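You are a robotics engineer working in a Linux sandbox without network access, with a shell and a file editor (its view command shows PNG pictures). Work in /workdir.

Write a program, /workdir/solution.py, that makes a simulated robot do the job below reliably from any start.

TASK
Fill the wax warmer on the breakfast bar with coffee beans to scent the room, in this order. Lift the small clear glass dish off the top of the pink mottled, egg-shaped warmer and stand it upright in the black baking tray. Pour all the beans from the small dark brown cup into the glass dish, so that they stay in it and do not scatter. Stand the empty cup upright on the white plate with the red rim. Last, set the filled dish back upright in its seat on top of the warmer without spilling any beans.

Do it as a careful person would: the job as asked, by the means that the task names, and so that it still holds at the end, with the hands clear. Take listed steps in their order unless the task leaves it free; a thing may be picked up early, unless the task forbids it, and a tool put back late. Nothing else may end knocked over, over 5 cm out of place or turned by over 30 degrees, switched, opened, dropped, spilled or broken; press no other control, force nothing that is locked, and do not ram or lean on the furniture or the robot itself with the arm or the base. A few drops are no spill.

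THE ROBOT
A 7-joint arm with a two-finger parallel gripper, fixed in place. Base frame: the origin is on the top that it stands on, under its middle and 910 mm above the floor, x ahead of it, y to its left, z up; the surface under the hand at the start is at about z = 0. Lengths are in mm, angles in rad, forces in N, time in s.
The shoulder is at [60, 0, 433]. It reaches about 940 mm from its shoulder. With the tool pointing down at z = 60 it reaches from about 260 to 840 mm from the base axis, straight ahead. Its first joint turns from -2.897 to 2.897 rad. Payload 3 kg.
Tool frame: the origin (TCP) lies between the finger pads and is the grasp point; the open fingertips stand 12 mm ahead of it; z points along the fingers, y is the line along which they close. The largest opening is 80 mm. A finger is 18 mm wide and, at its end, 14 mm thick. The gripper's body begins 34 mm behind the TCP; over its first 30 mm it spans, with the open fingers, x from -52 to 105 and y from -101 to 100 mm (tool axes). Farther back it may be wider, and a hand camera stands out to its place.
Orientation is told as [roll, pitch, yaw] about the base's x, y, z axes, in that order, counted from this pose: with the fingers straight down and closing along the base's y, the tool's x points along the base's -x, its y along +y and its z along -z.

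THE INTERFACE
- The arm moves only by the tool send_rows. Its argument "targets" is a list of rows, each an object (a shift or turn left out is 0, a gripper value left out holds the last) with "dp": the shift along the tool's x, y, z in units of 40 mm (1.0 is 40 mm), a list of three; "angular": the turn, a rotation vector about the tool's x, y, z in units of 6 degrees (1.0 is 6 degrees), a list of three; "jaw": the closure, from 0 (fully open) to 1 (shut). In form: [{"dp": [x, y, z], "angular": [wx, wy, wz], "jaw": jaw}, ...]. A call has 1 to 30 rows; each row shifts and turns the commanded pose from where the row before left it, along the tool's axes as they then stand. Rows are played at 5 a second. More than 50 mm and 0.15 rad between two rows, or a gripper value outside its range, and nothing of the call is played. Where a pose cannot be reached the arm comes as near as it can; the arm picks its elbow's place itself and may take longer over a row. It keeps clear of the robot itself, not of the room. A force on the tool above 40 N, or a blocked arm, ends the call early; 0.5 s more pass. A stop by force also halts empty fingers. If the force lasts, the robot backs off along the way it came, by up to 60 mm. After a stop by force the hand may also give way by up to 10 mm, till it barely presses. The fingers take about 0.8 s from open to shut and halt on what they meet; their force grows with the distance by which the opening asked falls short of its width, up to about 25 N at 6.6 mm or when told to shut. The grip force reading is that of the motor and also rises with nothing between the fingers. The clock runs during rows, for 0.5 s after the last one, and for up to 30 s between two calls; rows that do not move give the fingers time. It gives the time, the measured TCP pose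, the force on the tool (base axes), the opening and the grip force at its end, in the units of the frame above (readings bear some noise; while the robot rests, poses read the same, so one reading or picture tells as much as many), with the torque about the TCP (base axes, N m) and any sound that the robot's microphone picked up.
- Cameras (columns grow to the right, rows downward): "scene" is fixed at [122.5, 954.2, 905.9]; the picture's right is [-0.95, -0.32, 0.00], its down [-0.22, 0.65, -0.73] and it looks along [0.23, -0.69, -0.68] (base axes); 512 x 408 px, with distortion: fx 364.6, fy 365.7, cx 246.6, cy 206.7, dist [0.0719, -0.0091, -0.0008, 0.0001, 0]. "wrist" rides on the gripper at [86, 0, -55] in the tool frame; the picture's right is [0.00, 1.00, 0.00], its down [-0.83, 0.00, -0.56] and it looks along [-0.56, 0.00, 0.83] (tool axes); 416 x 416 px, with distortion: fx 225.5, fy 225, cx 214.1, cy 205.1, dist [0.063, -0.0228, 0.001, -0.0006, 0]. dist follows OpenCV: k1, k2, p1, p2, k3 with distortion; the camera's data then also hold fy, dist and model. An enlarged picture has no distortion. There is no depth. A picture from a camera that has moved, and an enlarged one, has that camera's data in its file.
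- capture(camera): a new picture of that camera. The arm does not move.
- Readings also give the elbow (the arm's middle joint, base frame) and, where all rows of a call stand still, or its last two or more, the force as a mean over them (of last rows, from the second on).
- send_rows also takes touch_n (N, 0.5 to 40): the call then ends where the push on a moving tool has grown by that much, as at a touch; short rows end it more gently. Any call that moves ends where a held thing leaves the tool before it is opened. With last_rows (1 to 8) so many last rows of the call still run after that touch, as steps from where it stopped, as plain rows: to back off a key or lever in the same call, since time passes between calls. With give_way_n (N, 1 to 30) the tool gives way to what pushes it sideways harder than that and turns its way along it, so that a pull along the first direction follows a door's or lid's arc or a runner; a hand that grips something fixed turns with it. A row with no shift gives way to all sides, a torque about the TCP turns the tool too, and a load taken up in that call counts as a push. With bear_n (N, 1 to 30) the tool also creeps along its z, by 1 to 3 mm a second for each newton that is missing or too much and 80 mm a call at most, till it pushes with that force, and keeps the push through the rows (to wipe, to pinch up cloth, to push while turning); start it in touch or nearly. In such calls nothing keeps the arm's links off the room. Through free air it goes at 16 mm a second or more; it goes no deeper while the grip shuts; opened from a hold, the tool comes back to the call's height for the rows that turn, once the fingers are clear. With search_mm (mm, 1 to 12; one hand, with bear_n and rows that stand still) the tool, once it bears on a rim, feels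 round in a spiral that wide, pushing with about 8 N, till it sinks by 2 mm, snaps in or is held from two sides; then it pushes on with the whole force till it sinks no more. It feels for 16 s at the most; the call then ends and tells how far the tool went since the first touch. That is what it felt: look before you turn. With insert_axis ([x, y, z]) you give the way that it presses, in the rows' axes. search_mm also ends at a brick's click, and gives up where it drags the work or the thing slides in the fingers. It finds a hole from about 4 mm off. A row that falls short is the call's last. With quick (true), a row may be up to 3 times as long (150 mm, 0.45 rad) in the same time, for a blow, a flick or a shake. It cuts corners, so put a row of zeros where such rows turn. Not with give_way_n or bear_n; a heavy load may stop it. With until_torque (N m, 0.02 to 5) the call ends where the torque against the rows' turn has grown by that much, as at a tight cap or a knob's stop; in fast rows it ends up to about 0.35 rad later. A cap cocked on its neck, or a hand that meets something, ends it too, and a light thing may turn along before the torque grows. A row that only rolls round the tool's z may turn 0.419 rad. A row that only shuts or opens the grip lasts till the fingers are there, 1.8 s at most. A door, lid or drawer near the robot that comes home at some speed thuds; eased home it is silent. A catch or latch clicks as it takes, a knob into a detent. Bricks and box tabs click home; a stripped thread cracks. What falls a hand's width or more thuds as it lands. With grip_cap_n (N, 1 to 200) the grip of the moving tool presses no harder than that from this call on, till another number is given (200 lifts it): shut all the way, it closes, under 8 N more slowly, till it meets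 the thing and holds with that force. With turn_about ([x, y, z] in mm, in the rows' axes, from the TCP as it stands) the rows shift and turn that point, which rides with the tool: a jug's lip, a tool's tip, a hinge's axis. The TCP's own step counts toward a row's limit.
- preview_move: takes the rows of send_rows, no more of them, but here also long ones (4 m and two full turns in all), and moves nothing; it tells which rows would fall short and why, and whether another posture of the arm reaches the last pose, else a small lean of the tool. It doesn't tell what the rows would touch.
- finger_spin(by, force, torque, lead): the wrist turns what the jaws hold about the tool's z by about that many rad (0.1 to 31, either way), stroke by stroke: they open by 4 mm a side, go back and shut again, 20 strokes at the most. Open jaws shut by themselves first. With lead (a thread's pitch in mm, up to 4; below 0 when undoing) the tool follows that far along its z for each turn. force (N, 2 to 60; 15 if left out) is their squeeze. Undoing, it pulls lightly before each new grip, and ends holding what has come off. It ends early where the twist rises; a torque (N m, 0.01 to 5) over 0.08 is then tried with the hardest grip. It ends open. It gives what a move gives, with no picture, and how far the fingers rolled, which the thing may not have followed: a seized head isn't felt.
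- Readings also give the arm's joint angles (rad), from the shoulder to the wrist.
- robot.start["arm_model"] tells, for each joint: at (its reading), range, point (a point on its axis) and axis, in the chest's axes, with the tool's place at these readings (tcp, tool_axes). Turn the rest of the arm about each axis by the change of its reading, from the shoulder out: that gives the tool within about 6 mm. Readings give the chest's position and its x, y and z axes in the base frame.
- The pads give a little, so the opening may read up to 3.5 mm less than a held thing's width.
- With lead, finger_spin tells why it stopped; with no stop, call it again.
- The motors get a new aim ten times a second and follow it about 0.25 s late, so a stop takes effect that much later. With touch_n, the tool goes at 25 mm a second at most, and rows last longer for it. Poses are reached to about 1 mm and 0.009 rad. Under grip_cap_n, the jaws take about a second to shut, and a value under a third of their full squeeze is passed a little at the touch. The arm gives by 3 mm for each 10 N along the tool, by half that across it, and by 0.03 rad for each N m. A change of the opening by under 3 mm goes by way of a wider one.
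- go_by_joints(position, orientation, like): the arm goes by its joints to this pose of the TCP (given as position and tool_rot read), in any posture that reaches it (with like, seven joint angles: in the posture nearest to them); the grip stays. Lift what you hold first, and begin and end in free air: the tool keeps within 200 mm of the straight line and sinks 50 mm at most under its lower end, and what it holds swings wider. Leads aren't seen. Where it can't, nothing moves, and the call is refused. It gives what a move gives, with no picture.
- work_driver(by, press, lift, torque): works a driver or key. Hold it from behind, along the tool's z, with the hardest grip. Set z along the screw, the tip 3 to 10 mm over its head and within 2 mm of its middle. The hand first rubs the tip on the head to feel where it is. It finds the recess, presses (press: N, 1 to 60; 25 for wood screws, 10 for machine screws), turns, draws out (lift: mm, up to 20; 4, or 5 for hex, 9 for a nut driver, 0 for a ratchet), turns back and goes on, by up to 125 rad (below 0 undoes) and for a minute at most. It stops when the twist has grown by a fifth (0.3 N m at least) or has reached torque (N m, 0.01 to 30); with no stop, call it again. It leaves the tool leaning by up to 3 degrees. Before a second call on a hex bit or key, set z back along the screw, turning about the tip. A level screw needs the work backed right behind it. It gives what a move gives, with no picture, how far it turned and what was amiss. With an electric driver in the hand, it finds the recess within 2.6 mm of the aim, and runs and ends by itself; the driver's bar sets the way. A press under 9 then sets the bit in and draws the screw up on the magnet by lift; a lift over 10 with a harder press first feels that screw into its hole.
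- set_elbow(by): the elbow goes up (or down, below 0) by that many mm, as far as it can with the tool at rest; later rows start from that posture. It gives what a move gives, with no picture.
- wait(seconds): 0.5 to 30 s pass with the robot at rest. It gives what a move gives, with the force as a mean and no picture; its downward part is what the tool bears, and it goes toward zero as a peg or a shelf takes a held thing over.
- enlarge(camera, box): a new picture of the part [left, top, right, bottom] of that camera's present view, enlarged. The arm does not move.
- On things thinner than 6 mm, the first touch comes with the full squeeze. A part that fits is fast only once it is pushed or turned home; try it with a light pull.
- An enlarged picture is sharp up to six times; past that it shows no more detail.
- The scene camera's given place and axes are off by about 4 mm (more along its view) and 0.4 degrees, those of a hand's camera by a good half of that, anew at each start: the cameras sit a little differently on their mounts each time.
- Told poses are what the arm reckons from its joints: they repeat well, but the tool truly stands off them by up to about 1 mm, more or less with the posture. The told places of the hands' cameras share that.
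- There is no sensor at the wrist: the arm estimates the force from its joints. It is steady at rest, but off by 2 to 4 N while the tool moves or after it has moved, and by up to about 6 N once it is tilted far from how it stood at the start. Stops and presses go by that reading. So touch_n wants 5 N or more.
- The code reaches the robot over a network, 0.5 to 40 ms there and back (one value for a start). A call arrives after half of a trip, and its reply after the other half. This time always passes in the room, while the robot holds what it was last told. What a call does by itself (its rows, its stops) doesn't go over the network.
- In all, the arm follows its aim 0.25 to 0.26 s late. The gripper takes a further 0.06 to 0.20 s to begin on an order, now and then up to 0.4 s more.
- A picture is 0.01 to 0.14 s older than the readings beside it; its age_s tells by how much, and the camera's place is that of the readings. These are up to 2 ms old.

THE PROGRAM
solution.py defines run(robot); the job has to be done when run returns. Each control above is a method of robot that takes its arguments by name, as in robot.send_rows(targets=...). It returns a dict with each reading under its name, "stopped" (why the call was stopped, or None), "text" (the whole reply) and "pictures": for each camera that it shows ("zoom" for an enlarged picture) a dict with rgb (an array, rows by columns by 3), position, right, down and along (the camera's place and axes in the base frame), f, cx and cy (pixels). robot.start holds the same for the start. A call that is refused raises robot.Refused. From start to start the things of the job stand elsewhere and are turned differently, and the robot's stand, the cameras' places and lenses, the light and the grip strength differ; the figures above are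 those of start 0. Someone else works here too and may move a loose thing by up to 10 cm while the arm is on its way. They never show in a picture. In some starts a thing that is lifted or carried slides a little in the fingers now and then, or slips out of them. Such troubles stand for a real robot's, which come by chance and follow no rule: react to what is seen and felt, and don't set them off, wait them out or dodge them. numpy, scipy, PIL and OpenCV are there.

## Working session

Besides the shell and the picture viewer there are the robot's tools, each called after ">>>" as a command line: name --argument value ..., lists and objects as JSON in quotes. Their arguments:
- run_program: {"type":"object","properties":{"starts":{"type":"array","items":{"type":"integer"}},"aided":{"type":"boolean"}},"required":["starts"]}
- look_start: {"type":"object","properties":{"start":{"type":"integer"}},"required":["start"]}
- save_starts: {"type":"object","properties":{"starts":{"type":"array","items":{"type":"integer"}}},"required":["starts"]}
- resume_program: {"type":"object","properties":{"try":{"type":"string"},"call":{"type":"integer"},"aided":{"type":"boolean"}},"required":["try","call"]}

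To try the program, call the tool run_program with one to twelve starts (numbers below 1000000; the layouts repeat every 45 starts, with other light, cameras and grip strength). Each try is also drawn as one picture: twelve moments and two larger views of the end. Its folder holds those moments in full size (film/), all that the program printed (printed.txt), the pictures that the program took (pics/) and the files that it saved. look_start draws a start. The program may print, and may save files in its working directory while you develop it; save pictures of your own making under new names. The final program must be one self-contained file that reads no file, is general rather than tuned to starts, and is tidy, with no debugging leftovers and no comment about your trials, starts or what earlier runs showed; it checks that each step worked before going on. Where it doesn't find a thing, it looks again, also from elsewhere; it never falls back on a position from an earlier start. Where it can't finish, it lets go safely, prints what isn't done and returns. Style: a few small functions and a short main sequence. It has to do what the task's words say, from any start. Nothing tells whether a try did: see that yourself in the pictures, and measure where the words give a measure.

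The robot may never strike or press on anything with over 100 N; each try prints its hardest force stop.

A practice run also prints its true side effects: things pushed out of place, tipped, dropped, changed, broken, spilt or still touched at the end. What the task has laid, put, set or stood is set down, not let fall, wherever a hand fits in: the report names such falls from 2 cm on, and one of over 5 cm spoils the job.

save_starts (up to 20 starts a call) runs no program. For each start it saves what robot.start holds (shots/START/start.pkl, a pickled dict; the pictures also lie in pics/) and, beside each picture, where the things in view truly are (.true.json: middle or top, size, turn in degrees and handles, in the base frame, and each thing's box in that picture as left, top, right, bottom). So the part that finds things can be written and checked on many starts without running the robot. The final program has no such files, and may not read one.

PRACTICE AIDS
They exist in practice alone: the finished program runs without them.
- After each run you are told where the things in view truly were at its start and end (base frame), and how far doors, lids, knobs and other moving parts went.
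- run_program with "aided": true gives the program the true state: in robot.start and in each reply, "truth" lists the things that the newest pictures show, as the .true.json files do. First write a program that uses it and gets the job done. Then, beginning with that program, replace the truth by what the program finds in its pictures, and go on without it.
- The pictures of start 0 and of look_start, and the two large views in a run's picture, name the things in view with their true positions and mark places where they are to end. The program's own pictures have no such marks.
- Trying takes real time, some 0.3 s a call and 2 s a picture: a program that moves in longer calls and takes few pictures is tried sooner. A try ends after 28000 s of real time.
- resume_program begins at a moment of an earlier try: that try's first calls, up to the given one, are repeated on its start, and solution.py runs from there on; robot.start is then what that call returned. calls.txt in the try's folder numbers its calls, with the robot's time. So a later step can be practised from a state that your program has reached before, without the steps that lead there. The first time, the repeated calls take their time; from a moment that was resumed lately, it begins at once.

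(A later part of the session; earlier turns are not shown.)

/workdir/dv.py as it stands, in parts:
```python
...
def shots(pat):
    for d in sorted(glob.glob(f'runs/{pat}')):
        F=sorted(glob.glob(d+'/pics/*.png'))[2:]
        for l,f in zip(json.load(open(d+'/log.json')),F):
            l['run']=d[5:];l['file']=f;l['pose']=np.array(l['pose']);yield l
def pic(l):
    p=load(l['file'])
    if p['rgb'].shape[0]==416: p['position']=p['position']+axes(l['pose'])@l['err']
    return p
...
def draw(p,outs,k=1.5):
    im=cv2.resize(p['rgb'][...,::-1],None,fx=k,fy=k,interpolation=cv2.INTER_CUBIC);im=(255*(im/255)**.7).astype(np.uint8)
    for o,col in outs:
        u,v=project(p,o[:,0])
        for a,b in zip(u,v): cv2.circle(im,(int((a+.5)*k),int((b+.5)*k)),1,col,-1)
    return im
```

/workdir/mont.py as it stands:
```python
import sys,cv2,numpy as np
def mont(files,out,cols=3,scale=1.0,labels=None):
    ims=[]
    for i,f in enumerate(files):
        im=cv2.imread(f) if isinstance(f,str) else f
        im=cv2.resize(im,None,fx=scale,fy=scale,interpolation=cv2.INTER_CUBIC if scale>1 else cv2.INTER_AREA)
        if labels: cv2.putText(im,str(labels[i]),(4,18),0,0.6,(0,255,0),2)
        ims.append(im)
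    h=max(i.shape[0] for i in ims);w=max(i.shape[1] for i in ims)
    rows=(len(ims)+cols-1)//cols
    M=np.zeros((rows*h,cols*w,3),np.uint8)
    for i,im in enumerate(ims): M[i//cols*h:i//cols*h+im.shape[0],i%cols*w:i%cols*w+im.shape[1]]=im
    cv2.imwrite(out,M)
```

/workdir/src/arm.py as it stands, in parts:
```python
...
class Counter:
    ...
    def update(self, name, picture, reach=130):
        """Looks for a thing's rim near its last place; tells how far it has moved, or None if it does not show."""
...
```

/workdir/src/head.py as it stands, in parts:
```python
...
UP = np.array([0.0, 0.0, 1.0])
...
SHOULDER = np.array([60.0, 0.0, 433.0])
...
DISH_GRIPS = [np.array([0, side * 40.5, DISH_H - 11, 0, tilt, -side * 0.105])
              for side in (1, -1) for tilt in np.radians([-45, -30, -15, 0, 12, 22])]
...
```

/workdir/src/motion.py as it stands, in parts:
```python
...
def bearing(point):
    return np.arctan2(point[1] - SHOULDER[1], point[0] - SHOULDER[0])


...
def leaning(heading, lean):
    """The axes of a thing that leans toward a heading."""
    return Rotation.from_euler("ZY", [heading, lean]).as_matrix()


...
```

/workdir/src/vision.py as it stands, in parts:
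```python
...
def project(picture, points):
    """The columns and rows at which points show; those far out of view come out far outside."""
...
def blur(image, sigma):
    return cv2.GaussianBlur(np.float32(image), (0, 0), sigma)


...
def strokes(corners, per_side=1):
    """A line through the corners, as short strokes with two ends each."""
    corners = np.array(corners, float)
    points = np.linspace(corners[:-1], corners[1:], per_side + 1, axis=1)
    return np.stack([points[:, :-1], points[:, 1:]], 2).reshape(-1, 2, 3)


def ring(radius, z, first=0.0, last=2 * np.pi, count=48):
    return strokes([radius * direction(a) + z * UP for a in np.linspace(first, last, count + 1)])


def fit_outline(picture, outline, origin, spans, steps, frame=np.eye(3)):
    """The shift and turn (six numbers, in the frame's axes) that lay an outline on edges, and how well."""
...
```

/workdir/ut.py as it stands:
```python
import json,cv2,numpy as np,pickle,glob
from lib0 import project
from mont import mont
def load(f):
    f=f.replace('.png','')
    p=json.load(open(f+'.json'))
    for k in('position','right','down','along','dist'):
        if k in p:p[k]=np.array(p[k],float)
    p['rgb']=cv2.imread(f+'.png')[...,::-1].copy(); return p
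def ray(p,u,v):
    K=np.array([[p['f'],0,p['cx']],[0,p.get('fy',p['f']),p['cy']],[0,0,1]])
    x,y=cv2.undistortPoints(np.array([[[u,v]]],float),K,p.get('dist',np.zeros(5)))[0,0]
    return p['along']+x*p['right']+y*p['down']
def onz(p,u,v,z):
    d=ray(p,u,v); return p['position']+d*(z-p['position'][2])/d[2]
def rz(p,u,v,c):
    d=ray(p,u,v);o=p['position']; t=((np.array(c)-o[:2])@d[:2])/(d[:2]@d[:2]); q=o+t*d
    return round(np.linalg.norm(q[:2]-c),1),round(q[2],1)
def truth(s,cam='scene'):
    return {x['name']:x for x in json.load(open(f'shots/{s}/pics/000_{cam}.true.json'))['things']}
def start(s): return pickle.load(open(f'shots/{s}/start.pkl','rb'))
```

```bash
cd /workdir && python3 -c "
from ut import *
print(truth(0)['wax dish'],truth(1)['wax dish'],truth(1)['coffee bean cup'])" && cat > t2.py <<'E'
from dv import *
import sys
PROFILES={"dish":[(27,0),(40,12),(43,40)],"cup":[(30.5,0),(35,75)]}
def silhouette(name,picture,foot,frame,inner=40.3):
    points=np.concatenate([ring(r,z)[:,0] for r,z in PROFILES[name]])
    hull=points[cv2.convexHull(np.float32(np.c_[project(picture,points@frame.T+foot)]),returnPoints=False)[:,0]]
    out=[strokes([a,b],int(np.linalg.norm(b-a)/3)) for a,b in zip(hull,np.roll(hull,1,0))]
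    return np.concatenate(out+[ring(inner,40)])
ims=[];lab=[]
for l in shots('008_*'):
    if l['held']=='dish':
        p=pic(l);g0=np.array(l['grip']);pose=l['pose']
        g=min(DISH_GRIPS,key=lambda g:np.abs(g-g0)[[1]].sum()+abs(g[4]-g0[4])*(1 if g[4]<=0 else 5))*[1,38/40.5,1,1,1,1]
        frame=leaning(pose[3],g[4]-pose[4])
        o=silhouette('dish',p,pose[:3]-frame@g[:3],frame)-g[:3]
        tr=(np.array(l['truth']['dish']['centre'])-pose[:3])@frame-(UP*20-g[:3])
        s=''
        for sp in ([12,0,15,0,0,0],[12,0,15,0,.3,0],[12,1.5,15,0,0,0]):
            m,sc=fit_outline(p,o,pose[:3],sp,[1.5,.03],frame);s+=f' | {sc:.2f} {np.round(m[:3],1)} {np.degrees(m[4]):.0f}'
        print(l['run'],l['n'],round(np.degrees(g[4])),'true',np.round(tr,1),s)
        if (l['run'][9:],l['n']) in (('0',41),('0',110),('15',42),('2',118)): ims.append(draw(p,[((o+m[:3])@frame.T+pose[:3],(0,255,0))],2.2)[330:]);lab.append(l['n'])
mont(ims,'v/a.png',2,1,lab)
E
python3 t2.py
```

```text
{'name': 'wax dish', 'centre': [820.0, 260.0, 185.0], 'size': [86.0, 86.0, 40.0], 'yaw': -90.0, 'tilt': 0, 'foot_top_z': [165.0, 205.0], 'box': [87, 170, 118, 194]} {'name': 'wax dish', 'centre': [764.0, -396.0, 185.0], 'size': [86.0, 86.0, 40.0], 'yaw': -135.0, 'tilt': 0, 'foot_top_z': [165.0, 205.0], 'box': [82, 197, 111, 221]} {'name': 'coffee bean cup', 'centre': [486.0, -391.0, 38.0], 'size': [72.0, 68.0, 75.0], 'yaw': -16.0, 'tilt': 0, 'foot_top_z': [0.0, 75.0], 'box': [174, 199, 194, 225]}
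008_start0 35 0 true [ 3.4 -0.9 -0.5]  | 0.22 [ 1.9  0.  -0.4] 0 | 0.22 [ 1.9  0.  -0.4] -0 | 0.25 [ 2.1 -1.3 -0.6] 0
008_start0 39 0 true [ 2.3 -0.1 -0.3]  | 0.21 [ 6.6  0.  -1.7] 0 | 0.25 [ 6.8  0.  -0.8] 2 | 0.27 [ 2.4 -1.3 -0.9] 0
008_start0 41 0 true [ 2.3 -0.4 -0.4]  | 0.32 [1.7 0.  0. ] 0 | 0.32 [1.9 0.  0. ] -0 | 0.35 [ 2.4 -1.3 -0.9] 0
008_start0 110 0 true [ 3.1  1.3 -0.6]  | 0.34 [ 3.2  0.  -0.4] 0 | 0.35 [ 3.   0.  -0.6] 1 | 0.36 [ 3.9 -0.9 -1.5] 0
008_start0 114 0 true [3.8 1.1 0.3]  | 0.27 [ 4.1  0.  -0.8] 0 | 0.28 [ 3.8  0.  -0.6] 0 | 0.28 [ 4.3 -0.4 -0.9] 0
008_start0 116 0 true [3.5 0.6 0.3]  | 0.30 [ 3.9  0.  -0.9] 0 | 0.31 [ 3.8  0.  -0.8] 0 | 0.32 [ 4.1 -0.6 -1.1] 0
008_start0 141 0 true [-0.6 -0.5 -1.1]  | 0.25 [-1.1  0.  -1.9] 0 | 0.25 [-1.5  0.  -1.7] 0 | 0.28 [-1.1 -0.8 -2.1] 0
008_start0 144 0 true [-0.4 -1.2 -1.7]  | 0.24 [-1.5  0.  -1.9] 0 | 0.25 [-2.1  0.  -1.5] 1 | 0.28 [-1.1 -0.9 -2.2] 0
008_start0 146 0 true [-0.1 -1.3 -1.3]  | 0.26 [-1.7  0.  -0.9] 0 | 0.27 [-1.9  0.  -0.8] 0 | 0.31 [-1.3 -0.9 -1.3] 0
008_start0 171 0 true [ 4.  -0.9 -1.2]  | 0.22 [ 3.2  0.  -1.1] 0 | 0.23 [ 2.6  0.  -0.8] 1 | 0.26 [ 3.4 -1.3 -1.3] 0
008_start0 174 0 true [ 4.4 -0.8 -0.4]  | 0.21 [ 3.2  0.  -1.1] 0 | 0.21 [ 3.2  0.  -1.1] 0 | 0.27 [ 2.8 -1.7 -1.1] 0
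008_start0 176 0 true [ 3.6 -1.3 -0.1]  | 0.25 [ 2.2  0.  -0.2] 0 | 0.25 [ 2.1  0.  -0.2] 0 | 0.26 [ 3.  -1.3 -0.9] 0
008_start15 35 -30 true [-0.5  0.3 -0.6]  | 0.27 [ 1.9  0.  -6.8] 0 | 0.27 [ 1.9  0.  -6.8] 0 | 0.27 [ 1.9 -0.2 -6.9] 0
008_start15 40 -30 true [-1.5 -0.2 -0.7]  | 0.32 [ 0.8  0.  -4.7] 0 | 0.32 [ 0.8  0.  -4.7] -0 | 0.34 [ 0.8  0.6 -4.1] 0
008_start15 42 -30 true [-0.4  0.1 -0.9]  | 0.39 [ 0.2  0.  -4.7] 0 | 0.39 [ 0.2  0.  -4.7] -0 | 0.42 [ 0.2  0.8 -3.9] 0
008_start2 37 -45 true [-2.8 -0.6  0.8]  | 0.23 [-2.2  0.  -1.9] 0 | 0.25 [-2.4  0.  -2.4] 2 | 0.23 [-2.2  0.  -1.9] 0
008_start2 40 -45 true [-2.5 -0.6  0.9]  | 0.19 [-1.3  0.  -1.3] 0 | 0.22 [-2.2  0.  -3.6] 4 | 0.22 [-0.9 -0.8 -0.8] 0
008_start2 42 -45 true [-2.6 -0.9  1.1]  | 0.30 [-2.6  0.  -3.2] 0 | 0.31 [-2.6  0.  -3.2] 1 | 0.34 [-1.5 -0.9 -0.8] 0
008_start2 118 -45 true [-2.6 -0.3 -0.4]  | 0.36 [-2.2  0.  -2.1] 0 | 0.36 [-2.2  0.  -1.9] 1 | 0.36 [-2.2  0.2 -2.2] 0
008_start2 123 -30 true [ 1.5 -0.6 -1.2]  | 0.17 [ 1.3  0.  -4.3] 0 | 0.20 [-0.4  0.  -0.9] -5 | 0.19 [-1.9  1.7 -7.3] 0
008_start2 125 -30 true [ 1.1 -0.1 -1.1]  | 0.14 [ 1.7  0.  -4.5] 0 | 0.18 [ 0.   0.  -2.4] -15 | 0.15 [-0.6  1.1 -9.4] 0
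008_start2 134 -30 true [ 0.9 -0.1 -1.1]  | 0.20 [-1.9  0.   1.7] 0 | 0.26 [-1.5  0.  -1.3] -12 | 0.20 [-1.3  1.5 -7.5] 0
008_start2 153 -45 true [ -5.5   0.6 -16.9]  | 0.31 [ -6.8   0.  -17.6] 0 | 0.40 [ -4.9   0.  -14.4] 4 | 0.33 [ -5.8   1.5 -15.9] 0
008_start2 158 -45 true [ -6.    0.4 -19.3]  | 0.16 [ -5.2   0.  -15.8] 0 | 0.19 [ -3.2   0.  -15.4] 6 | 0.13 [ -6.2   1.5 -13.3] 0
008_start2 160 -45 true [ -6.4   0.7 -18.6]  | 0.23 [ -5.8   0.  -15.4] 0 | 0.23 [ -5.8   0.  -15.4] 0 | 0.23 [ -5.8   0.  -15.4] 0
```

View /workdir/v/a.png

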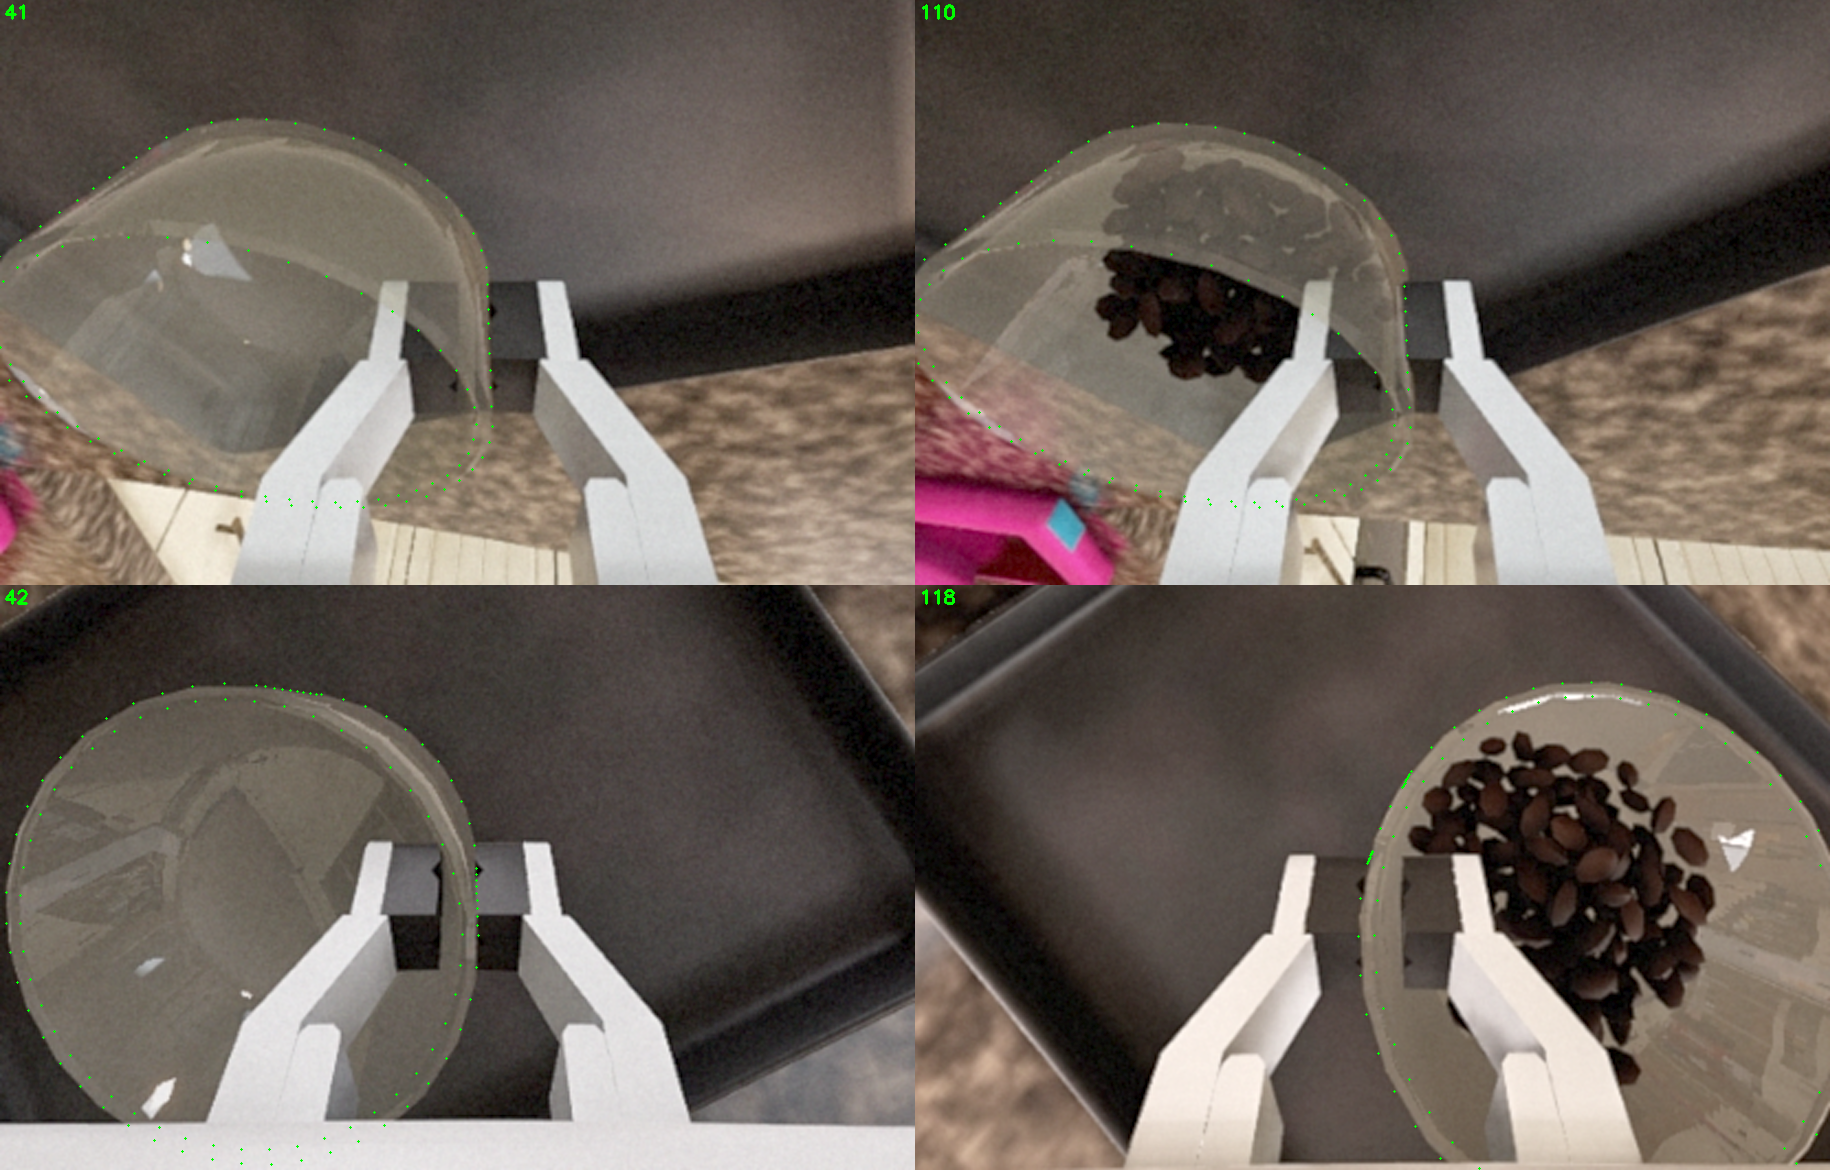

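```bash
cd /workdir && cut -c1-190 runs/008_start2/dbg.txt | grep -v '^   cost' | sed -n '/^10[89] /,$p'; cat runs/008_start2/printed.txt
```

```text
109 184.4 [372, -24, 80] [-4, -22, 0] F [3, 2, -1] w 80.0 q [-0.1, 0.4, 0.1, 2.7, -0.1, 0.4, 0.0]   
   @update dish pic 110 moved 1.9 scores [0.76, 0.76] err [1.5, -0.4]
111 186.1 [372, -23, 80] [-4, -22, 0] F [3, 2, -1] w 25.7 q [-0.1, 0.4, 0.1, 2.7, -0.1, 0.4, 0.0]   
113 192.9 [281, -47, 87] [-50, -45, 6] F [2, 2, -1] w 25.7 q [-0.6, 0.5, 0.1, 2.7, 0.5, 0.8, -0.1]   
   @ahead dish pic 114 True 0.48 [-1.1, -1.2] err [-0.2, -0.3]
115 196.2 [279, -48, 34] [-50, -45, 6] F [2, 1, 0] w 25.7 q [-0.6, 0.7, 0.1, 2.6, 0.5, 0.6, -0.1]   
   !! MOVED dish [310.0, -21.0, 24.0] [306.0, -22.0, 24.0] tilt 0 call 116
116 197.3 [279, -48, 34] [-50, -45, 6] F [2, 2, 0] w 7.1 q [-0.6, 0.7, 0.1, 2.6, 0.5, 0.6, -0.1]   
117 199.2 [279, -47, 71] [-50, -45, 6] F [0, 1, -2] w 7.1 q [-0.6, 0.5, 0.1, 2.7, 0.5, 0.7, -0.1] inhand [-7, 37, 11] tilt 0  
   @grip dish pic 118 0.28 [4.4, -40.5, 39.9] -36.4 err [-0.9, 5.4, -9.6] lean 8.5 0
120 202.4 [279, -48, 380] [-50, -45, 6] F [1, 2, -4] w 7.1 q [-0.6, -0.5, 0.1, 2.7, 0.3, 1.7, 0.2] inhand [-8, 36, 11] tilt 0  
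121 206.8 [293, 354, 380] [-5, -36, 6] F [2, 0, -2] w 7.1 q [0.0, -0.1, 0.7, 2.3, 0.6, 1.4, 0.5] inhand [-8, 36, 11] tilt 9  
122 208.5 [292, 355, 230] [-4, -37, 6] F [1, 1, -1] w 7.1 q [0.0, 0.3, 0.8, 2.4, 0.4, 0.9, 0.5] inhand [-9, 36, 11] tilt 8  
   @grip dish pic 123 0.2 [4.4, -40.5, 39.9] -36.4 err [-4.6, 3.4, -9.6] lean 0.4 8
   @update warmer pic 123 moved 1.0 scores [0.52, 0.52] err [0.2, -0.1]
124 210.6 [191, 329, 240] [-4, -36, 6] F [2, 1, -3] w 6.5 q [0.1, -0.0, 0.9, 2.7, 0.8, 0.9, 0.4] inhand [-8, 37, 12] tilt 8  
   @grip dish pic 125 0.2 [4.4, -40.5, 39.9] -36.4 err [-4.2, 2.9, -9.7] lean -0.1 8
126 212.1 [192, 329, 219] [-4, -36, 6] F [2, 0, -2] w 6.5 q [0.1, 0.1, 0.9, 2.7, 0.8, 0.8, 0.4] inhand [-9, 37, 11] tilt 8  
127 215.0 [192, 329, 198] [-4, -37, 6] F [2, 1, 2] w 6.5 q [0.1, 0.2, 0.9, 2.7, 0.7, 0.8, 0.4] inhand [-9, 36, 12] tilt 8  
128 216.5 [190, 330, 243] [-4, -36, 6] F [2, 2, -4] w 6.5 q [0.1, -0.1, 0.9, 2.7, 0.8, 1.0, 0.4] inhand [-8, 36, 11] tilt 8  
129 217.9 [191, 329, 273] [-4, -36, 6] F [1, 1, -3] w 6.5 q [0.1, -0.2, 0.9, 2.7, 0.8, 1.1, 0.4] inhand [-8, 37, 11] tilt 8  
131 222.2 [344, -41, 89] [55, -37, 6] F [2, 1, -3] w 6.5 q [-0.2, 0.5, 0.2, 2.6, -0.9, 0.8, -0.2] inhand [-8, 37, 12] tilt 8  
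132 223.0 [346, -40, 89] [55, -36, 6] F [2, 1, -3] w 6.5 q [-0.2, 0.5, 0.2, 2.6, -0.9, 0.8, -0.2] inhand [-8, 37, 12] tilt 8  
133 223.7 [345, -41, 78] [55, -36, 6] F [2, 0, -2] w 6.5 q [-0.2, 0.5, 0.2, 2.6, -0.9, 0.7, -0.1] inhand [-8, 37, 11] tilt 8  
   @grip dish pic 134 0.27 [2.1, -40.5, 34.3] -49.7 err [-1.3, 2.7, -4.3] lean -13.3 8
135 225.4 [345, -42, 53] [55, -50, 6] F [2, 0, -2] w 6.2 q [-0.1, 0.7, 0.2, 2.4, -0.9, 1.0, -0.1] inhand [-8, 36, 12] tilt 5  
136 228.1 [344, -43, 36] [55, -50, 6] F [3, 0, -4] w 6.5 q [-0.1, 0.7, 0.2, 2.4, -0.9, 1.0, -0.1] inhand [-8, 36, 10] tilt 5 stopped in row 11: the force on the tool changed by as much as wa
   !! MOVED dish [312.0, -24.0, 27.0] [311.0, -24.0, 24.0] tilt 0 call 137
137 229.1 [344, -43, 36] [55, -50, 6] F [3, 1, -4] w 26.4 q [-0.1, 0.7, 0.2, 2.4, -0.9, 1.0, -0.1]   
138 230.8 [345, -42, 91] [55, -50, 6] F [2, 0, -4] w 26.4 q [-0.1, 0.5, 0.2, 2.5, -0.8, 1.0, -0.1]   
140 236.1 [249, 366, 257] [-4, -22, 0] F [2, 1, -1] w 26.4 q [0.2, 0.0, 0.8, 2.5, 0.4, 0.8, 0.7]   
   @update warmer pic 141 moved 1.0 scores [0.47, 0.47] err [-0.0, -1.0]
143 241.1 [368, -27, 80] [-5, -22, 0] F [2, 2, -1] w 26.4 q [-0.3, 0.4, 0.2, 2.7, -0.2, 0.4, 0.2]   
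144 241.8 [369, -26, 80] [-5, -22, 0] F [0, 2, -2] w 26.4 q [-0.3, 0.4, 0.2, 2.7, -0.2, 0.4, 0.2]   
   @update dish pic 145 moved 4.4 scores [0.74, 0.74] err [1.4, -0.8]
146 242.9 [369, -26, 80] [-5, -22, 0] F [0, 2, -1] w 26.4 q [-0.3, 0.4, 0.2, 2.7, -0.2, 0.4, 0.2]   
148 249.5 [281, -50, 88] [-51, -45, 7] F [2, 0, -1] w 26.4 q [-0.8, 0.5, 0.3, 2.7, 0.3, 0.7, 0.0]   
   @ahead dish pic 149 True 0.47 [-1.5, -1.4] err [-0.6, -0.6]
150 252.9 [279, -50, 33] [-51, -45, 6] F [2, 2, 0] w 26.4 q [-0.8, 0.7, 0.2, 2.6, 0.3, 0.6, -0.0]   
   !! MOVED dish [311.0, -24.0, 24.0] [305.0, -23.0, 24.0] tilt 0 call 151
151 253.8 [279, -50, 33] [-51, -45, 5] F [2, 2, -1] w 4.3 q [-0.8, 0.7, 0.2, 2.6, 0.3, 0.6, 0.0]   
152 255.7 [279, -51, 71] [-51, -45, 5] F [1, 2, -3] w 2.2 q [-0.8, 0.5, 0.3, 2.7, 0.3, 0.7, 0.0] inhand [-17, 36, 25] tilt 1  
   @grip dish pic 153 0.25 [10.1, -40.5, 42.2] -60.5 err [2.5, -0.1, 1.9] lean -15.0 1
155 257.3 [278, -50, 150] [-51, -45, 6] F [1, 1, -4] w 2.2 q [-0.8, 0.2, 0.3, 2.8, 0.4, 0.9, 0.0] inhand [-17, 36, 26] tilt 0  
156 261.8 [310, 358, 182] [-5, -60, 6] F [2, -1, -3] w 1.9 q [-0.1, 0.7, 0.7, 2.1, 0.3, 1.2, 0.5] inhand [-19, 36, 26] tilt 13  
157 262.6 [313, 358, 184] [-4, -61, 6] F [1, 0, -3] w 1.9 q [-0.1, 0.7, 0.7, 2.1, 0.3, 1.2, 0.6] inhand [-19, 36, 26] tilt 13  
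   @grip dish pic 158 0.2 [10.1, -40.5, 42.2] -60.5 err [3.4, 1.8, 3.5] lean 0.3 13
   @update warmer pic 158 moved 1.7 scores [0.61, 0.61] err [-0.0, 0.7]
159 265.0 [197, 329, 242] [-4, -60, 6] F [4, 0, -3] w 1.9 q [-0.2, 0.4, 1.0, 2.5, 0.5, 1.2, 0.5] inhand [-19, 36, 25] tilt 12  
   @grip dish pic 160 0.19 [10.1, -40.5, 42.2] -60.5 err [3.6, 1.5, 2.8] lean -0.3 12
161 266.5 [196, 330, 221] [-4, -61, 6] F [2, 0, -2] w 2.2 q [-0.2, 0.5, 1.0, 2.5, 0.5, 1.1, 0.5] inhand [-19, 36, 26] tilt 13  
162 268.4 [197, 329, 214] [-4, -61, 6] F [2, 1, -1] w 2.2 q [-0.2, 0.5, 0.9, 2.5, 0.5, 1.1, 0.5] inhand [-18, 36, 24] tilt 13 stopped in row 7: the force on the tool changed by as much as wa
163 269.7 [197, 329, 214] [-4, -60, 6] F [2, -1, 0] w 2.2 q [-0.2, 0.5, 0.9, 2.5, 0.5, 1.1, 0.5] inhand [-18, 36, 25] tilt 13 stopped in row 4: the force on the tool changed by as much as wa
   !! MOVED dish [187.0, 369.0, 190.0] [184.0, 370.0, 185.0] tilt 0 call 164
164 270.6 [197, 329, 214] [-4, -60, 6] F [2, -1, -2] w 26.0 q [-0.2, 0.5, 0.9, 2.5, 0.5, 1.1, 0.5]   
165 272.3 [197, 329, 269] [-5, -60, 6] F [3, 1, -4] w 26.0 q [-0.3, 0.3, 1.1, 2.5, 0.6, 1.2, 0.4]   
167 274.2 [197, 330, 380] [-4, -60, 6] F [3, 0, -4] w 26.0 q [-0.4, -0.2, 1.1, 2.4, 0.9, 1.7, 0.4]   
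168 277.3 [247, 350, 380] [-19, -22, 0] F [0, 1, -2] w 26.0 q [-0.3, -0.7, 1.1, 2.5, 0.9, 1.5, 0.6]   
169 278.9 [246, 352, 242] [-20, -22, 0] F [2, 1, -1] w 26.0 q [-0.6, -0.6, 1.6, 2.6, 1.1, 1.1, 0.5]   
   @update dish pic 170 moved 5.1 scores [0.52, 0.52] err [1.0, -0.5]
172 280.5 [246, 351, 257] [-19, -22, 0] F [1, 0, -3] w 26.0 q [-0.5, -0.6, 1.5, 2.6, 1.1, 1.2, 0.5]   
   @update warmer pic 173 moved 1.2 scores [0.35, 0.35] err [-0.0, -0.5]
cpu 35.254945052
Trouble: nothing bears the dish where it is to stand.
Done: the filled dish sits on the warmer and the empty cup stands on the plate.
```

```bash
cd /workdir && cut -c1-190 runs/008_start15/dbg.txt | sed -n '/^5[0-9] /,$p' | head -24; cat > t3.py <<'E'
from dv import *
for s in range(45):
    t=truth(s);t.update(truth(s,'wrist'))
    print(s,*[f"{k.split()[-1]} r{np.hypot(*(np.array(t[k]['centre'][:2])-SHOULDER[:2])):.0f} b{np.degrees(bearing(t[k]['centre'])):.0f}" for k in ('wax dish','baking tray','coffee bean cup','side plate') if k in t])
m=start(0)['arm_model'];print(m)
E
python3 t3.py
```

```text
52 72.2 [452, 392, 150] [129, -22, 0] F [0, -2, -1] w 25.7 q [0.8, 0.5, 0.1, 2.1, -0.7, 0.7, -0.8]   
53 73.7 [451, 392, 272] [129, -22, 0] F [0, 0, -2] w 25.7 q [0.7, 0.3, 0.1, 2.1, -0.5, 0.9, -1.0]   
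   @update tray pic 54 moved 1.7 scores [0.68, 0.68] err [-3.2, 0.8]
   cost 0.02 n 353
56 77.2 [448, 391, 81] [129, -22, 0] F [1, -2, 0] w 25.7 q [0.8, 0.7, 0.0, 2.0, -0.8, 0.6, -0.7]   
   @update dish pic 57 moved 0.2 scores [0.75, 0.75] err [-2.8, 0.9]
   cost 0.04 n 72
59 82.3 [838, 228, 161] [164, -22, 0] F [1, 0, 0] w 25.7 q [0.2, 1.1, 0.2, 1.2, -0.6, 0.7, -2.2]   
   @update cup pic 60 moved 1.7 scores [0.65, 0.65] err [-1.4, 0.8]
61 83.7 [838, 228, 161] [165, -22, 0] F [1, -2, 0] w 79.7 q [0.2, 1.1, 0.2, 1.2, -0.6, 0.7, -2.2]   
   cost 38.29 n 0
62 85.2 [838, 228, 191] [165, -22, 0] F [0, -1, 0] w 79.7 q [0.1, 1.0, 0.2, 1.2, -0.6, 0.7, -2.2]   
   cost 0.03 n 351
64 89.9 [448, 392, 81] [129, -22, 0] F [-1, -1, -1] w 79.7 q [0.8, 0.7, 0.0, 2.0, -0.8, 0.6, -0.7]   
65 90.7 [448, 390, 81] [129, -22, 0] F [1, -1, 0] w 79.7 q [0.8, 0.7, 0.0, 2.0, -0.8, 0.6, -0.7]   
   @update dish pic 66 moved 0.0 scores [0.76, 0.76] err [-2.8, 0.9]
   cost 0.04 n 72
68 95.7 [839, 228, 160] [164, -21, 0] F [-1, 1, -2] w 79.7 q [0.2, 1.1, 0.2, 1.2, -0.7, 0.7, -2.2]   
69 96.4 [839, 226, 163] [164, -22, 0] F [0, 0, -2] w 79.7 q [0.1, 1.1, 0.2, 1.2, -0.7, 0.7, -2.2]   
   @update cup pic 70 moved 0.2 scores [0.65, 0.65] err [-1.4, 1.1]
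71 97.4 [839, 227, 163] [164, -22, 0] F [0, 0, -1] w 79.7 q [0.1, 1.1, 0.2, 1.2, -0.7, 0.7, -2.2]   
   cost 68.16 n 0
72 98.9 [838, 227, 192] [164, -22, 0] F [0, 0, -3] w 79.7 q [0.1, 1.0, 0.2, 1.2, -0.6, 0.7, -2.2]   
   cost 0.03 n 351
0 dish r803 b19 tray r533 b36 cup r434 b-9 plate r408 b79
1 dish r808 b-29 tray r541 b-12 cup r578 b-43 plate r229 b56
2 dish r392 b71 tray r248 b-5 cup r493 b15 plate r356 b-67
3 dish r803 b19 tray r385 b35 cup r461 b-7 plate r361 b98
4 dish r742 b34 tray r358 b9 cup r604 b-10 plate r246 b-58
5 dish r803 b19 tray r656 b40 cup r592 b8 plate r427 b67
6 dish r875 b11 tray r608 b32 cup r618 b5 plate r350 b65
7 dish r781 b80 tray r315 b96 cup r595 b51 plate r230 b10
8 dish r803 b19 tray r567 b41 cup r433 b-3 plate r316 b85
9 dish r844 b-76 tray r500 b-54 cup r514 b-97 plate r213 b-1
10 dish r808 b-29 tray r582 b-10 cup r479 b-59 plate r228 b54
11 dish r803 b19 tray r587 b40 cup r446 b1 plate r479 b75
12 dish r803 b19 tray r638 b43 cup r420 b0 plate r377 b79
13 dish r803 b19 tray r517 b35 cup r468 b0 plate r431 b79
14 dish r803 b19 tray r542 b31 cup r512 b3 plate r466 b72
15 dish r884 b39 tray r553 b38 cup r863 b14 plate r241 b35
16 dish r742 b34 tray r488 b43 cup r607 b14 plate r274 b-18
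17 dish r682 b79 tray r395 b74 cup r736 b47 plate r257 b-21
18 dish r733 b37 tray r393 b42 cup r504 b-4 plate r297 b-55
19 dish r883 b-80 tray r494 b-84 cup r749 b-94 plate r241 b-32
20 dish r735 b-15 tray r491 b-26 cup r737 b-49 plate r297 b-78
21 dish r904 b-31 tray r634 b-22 cup r574 b-55 plate r251 b15
22 dish r742 b34 tray r314 b30 cup r670 b-7 plate r209 b-67
23 dish r742 b34 tray r307 b35 cup r603 b7 plate r344 b-49
24 dish r840 b35 tray r525 b36 cup r549 b4 plate r262 b-33
25 dish r742 b34 tray r463 b28 cup r588 b1 plate r266 b-52
26 dish r844 b-76 tray r572 b-43 cup r523 b-94 plate r208 b-7
27 dish r841 b55 tray r581 b66 cup r702 b35 plate r309 b93
28 dish r898 b17 tray r578 b30 cup r404 b2 plate r330 b52
29 dish r840 b35 tray r347 b52 cup r732 b28 plate r293 b-38
30 dish r844 b-76 tray r570 b-58 cup r672 b-96 plate r411 b-26
31 dish r693 b33 tray r402 b13 cup r626 b1 plate r251 b-65
32 dish r693 b33 tray r272 b53 cup r493 b6 plate r251 b-73
33 dish r742 b34 tray r310 b54 cup r511 b0 plate r251 b-50
34 dish r747 b-32 tray r542 b2 cup r502 b-57 plate r311 b30
35 dish r803 b19 tray r580 b55 cup r337 b1 plate r389 b89
36 dish r829 b42 tray r565 b46 cup r538 b13 plate r219 b34
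37 dish r742 b34 tray r415 b51 cup r422 b18 plate r297 b-54
38 dish r837 b15 tray r538 b36 cup r591 b3 plate r345 b74
39 dish r803 b19 tray r671 b48 cup r414 b-6 plate r394 b91
40 dish r883 b39 tray r543 b49 cup r748 b22 plate r224 b17
41 dish r731 b-40 tray r438 b-31 cup r552 b-72 plate r247 b31
42 dish r803 b19 tray r594 b42 cup r349 b7 plate r327 b83
43 dish r840 b35 tray r530 b53 cup r653 b5 plate r258 b39
44 dish r845 b-34 tray r584 b-23 cup r625 b-59 plate r290 b18
{'at': [-0.10088, -0.32934, -0.01728, 2.18463, -0.00506, 1.28596, -0.11397], 'range': [[-2.86234, 2.86234], [-1.72788, 1.72788], [-2.86234, 2.86234], [0.10472, 3.03687], [-2.86234, 2.86234], [-0.57596, 3.12414], [-3.64774, 2.07694]], 'point': [[60.0, 0.0, 0.0], [60.0, 0.0, 0.0], [-41.7, 10.3, 299.1], [35.8, 1.0, 325.7], [424.9, -44.7, 297.1], [424.9, -44.7, 297.1], [512.3, -54.8, 190.2]], 'axis': [[0.0, 0.0, 1.0], [0.1007, 0.9949, 0.0], [-0.3218, 0.0326, 0.9463], [0.117, 0.9931, 0.0056], [0.9534, -0.1107, -0.2806], [0.1156, 0.9933, 0.0007], [0.0004, 0.0007, -1.0]], 'slides': [False, False, False, False, False, False, False], 'tcp': [512.4, -54.7, 90.2], 'tool_axes': [[-1.0, 0.0019, -0.0004], [0.0019, 1.0, 0.0007], [0.0004, 0.0007, -1.0]]}
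```

```bash
cd /workdir && grep -h "@update cup" runs/008_start{0,2}/dbg.txt; cat > t1.py <<'E'
from dv import *
ims=[];lab=[]
for l in shots('008_start[02]'):
    if (l['run'][9:],l['n']) in [('0',58),('0',91),('0',70),('0',78),('0',102),('0',123)]:
        p=pic(l);im=p['rgb'][...,::-1]
        if l['n'] in (58,91): im=np.uint8(np.clip(blur(im[50:250,110:310],0.6)*8,0,255))
        ims.append(cv2.resize(im,(600,600),interpolation=cv2.INTER_CUBIC));lab.append(l['n'])
mont(ims,'v/a.png',3,1,lab)
E
python3 t1.py
```

```text
   @update cup pic 58 moved 6.1 scores [0.64, 0.64] err [0.4, -0.1]
   @update cup pic 91 moved 1.6 scores [0.76, 0.76] err [0.0, -1.0]
   @update cup pic 62 moved 3.5 scores [0.67, 0.67] err [1.3, -0.6]
   @update cup pic 99 moved 2.5 scores [0.76, 0.76] err [1.4, -0.9]
```

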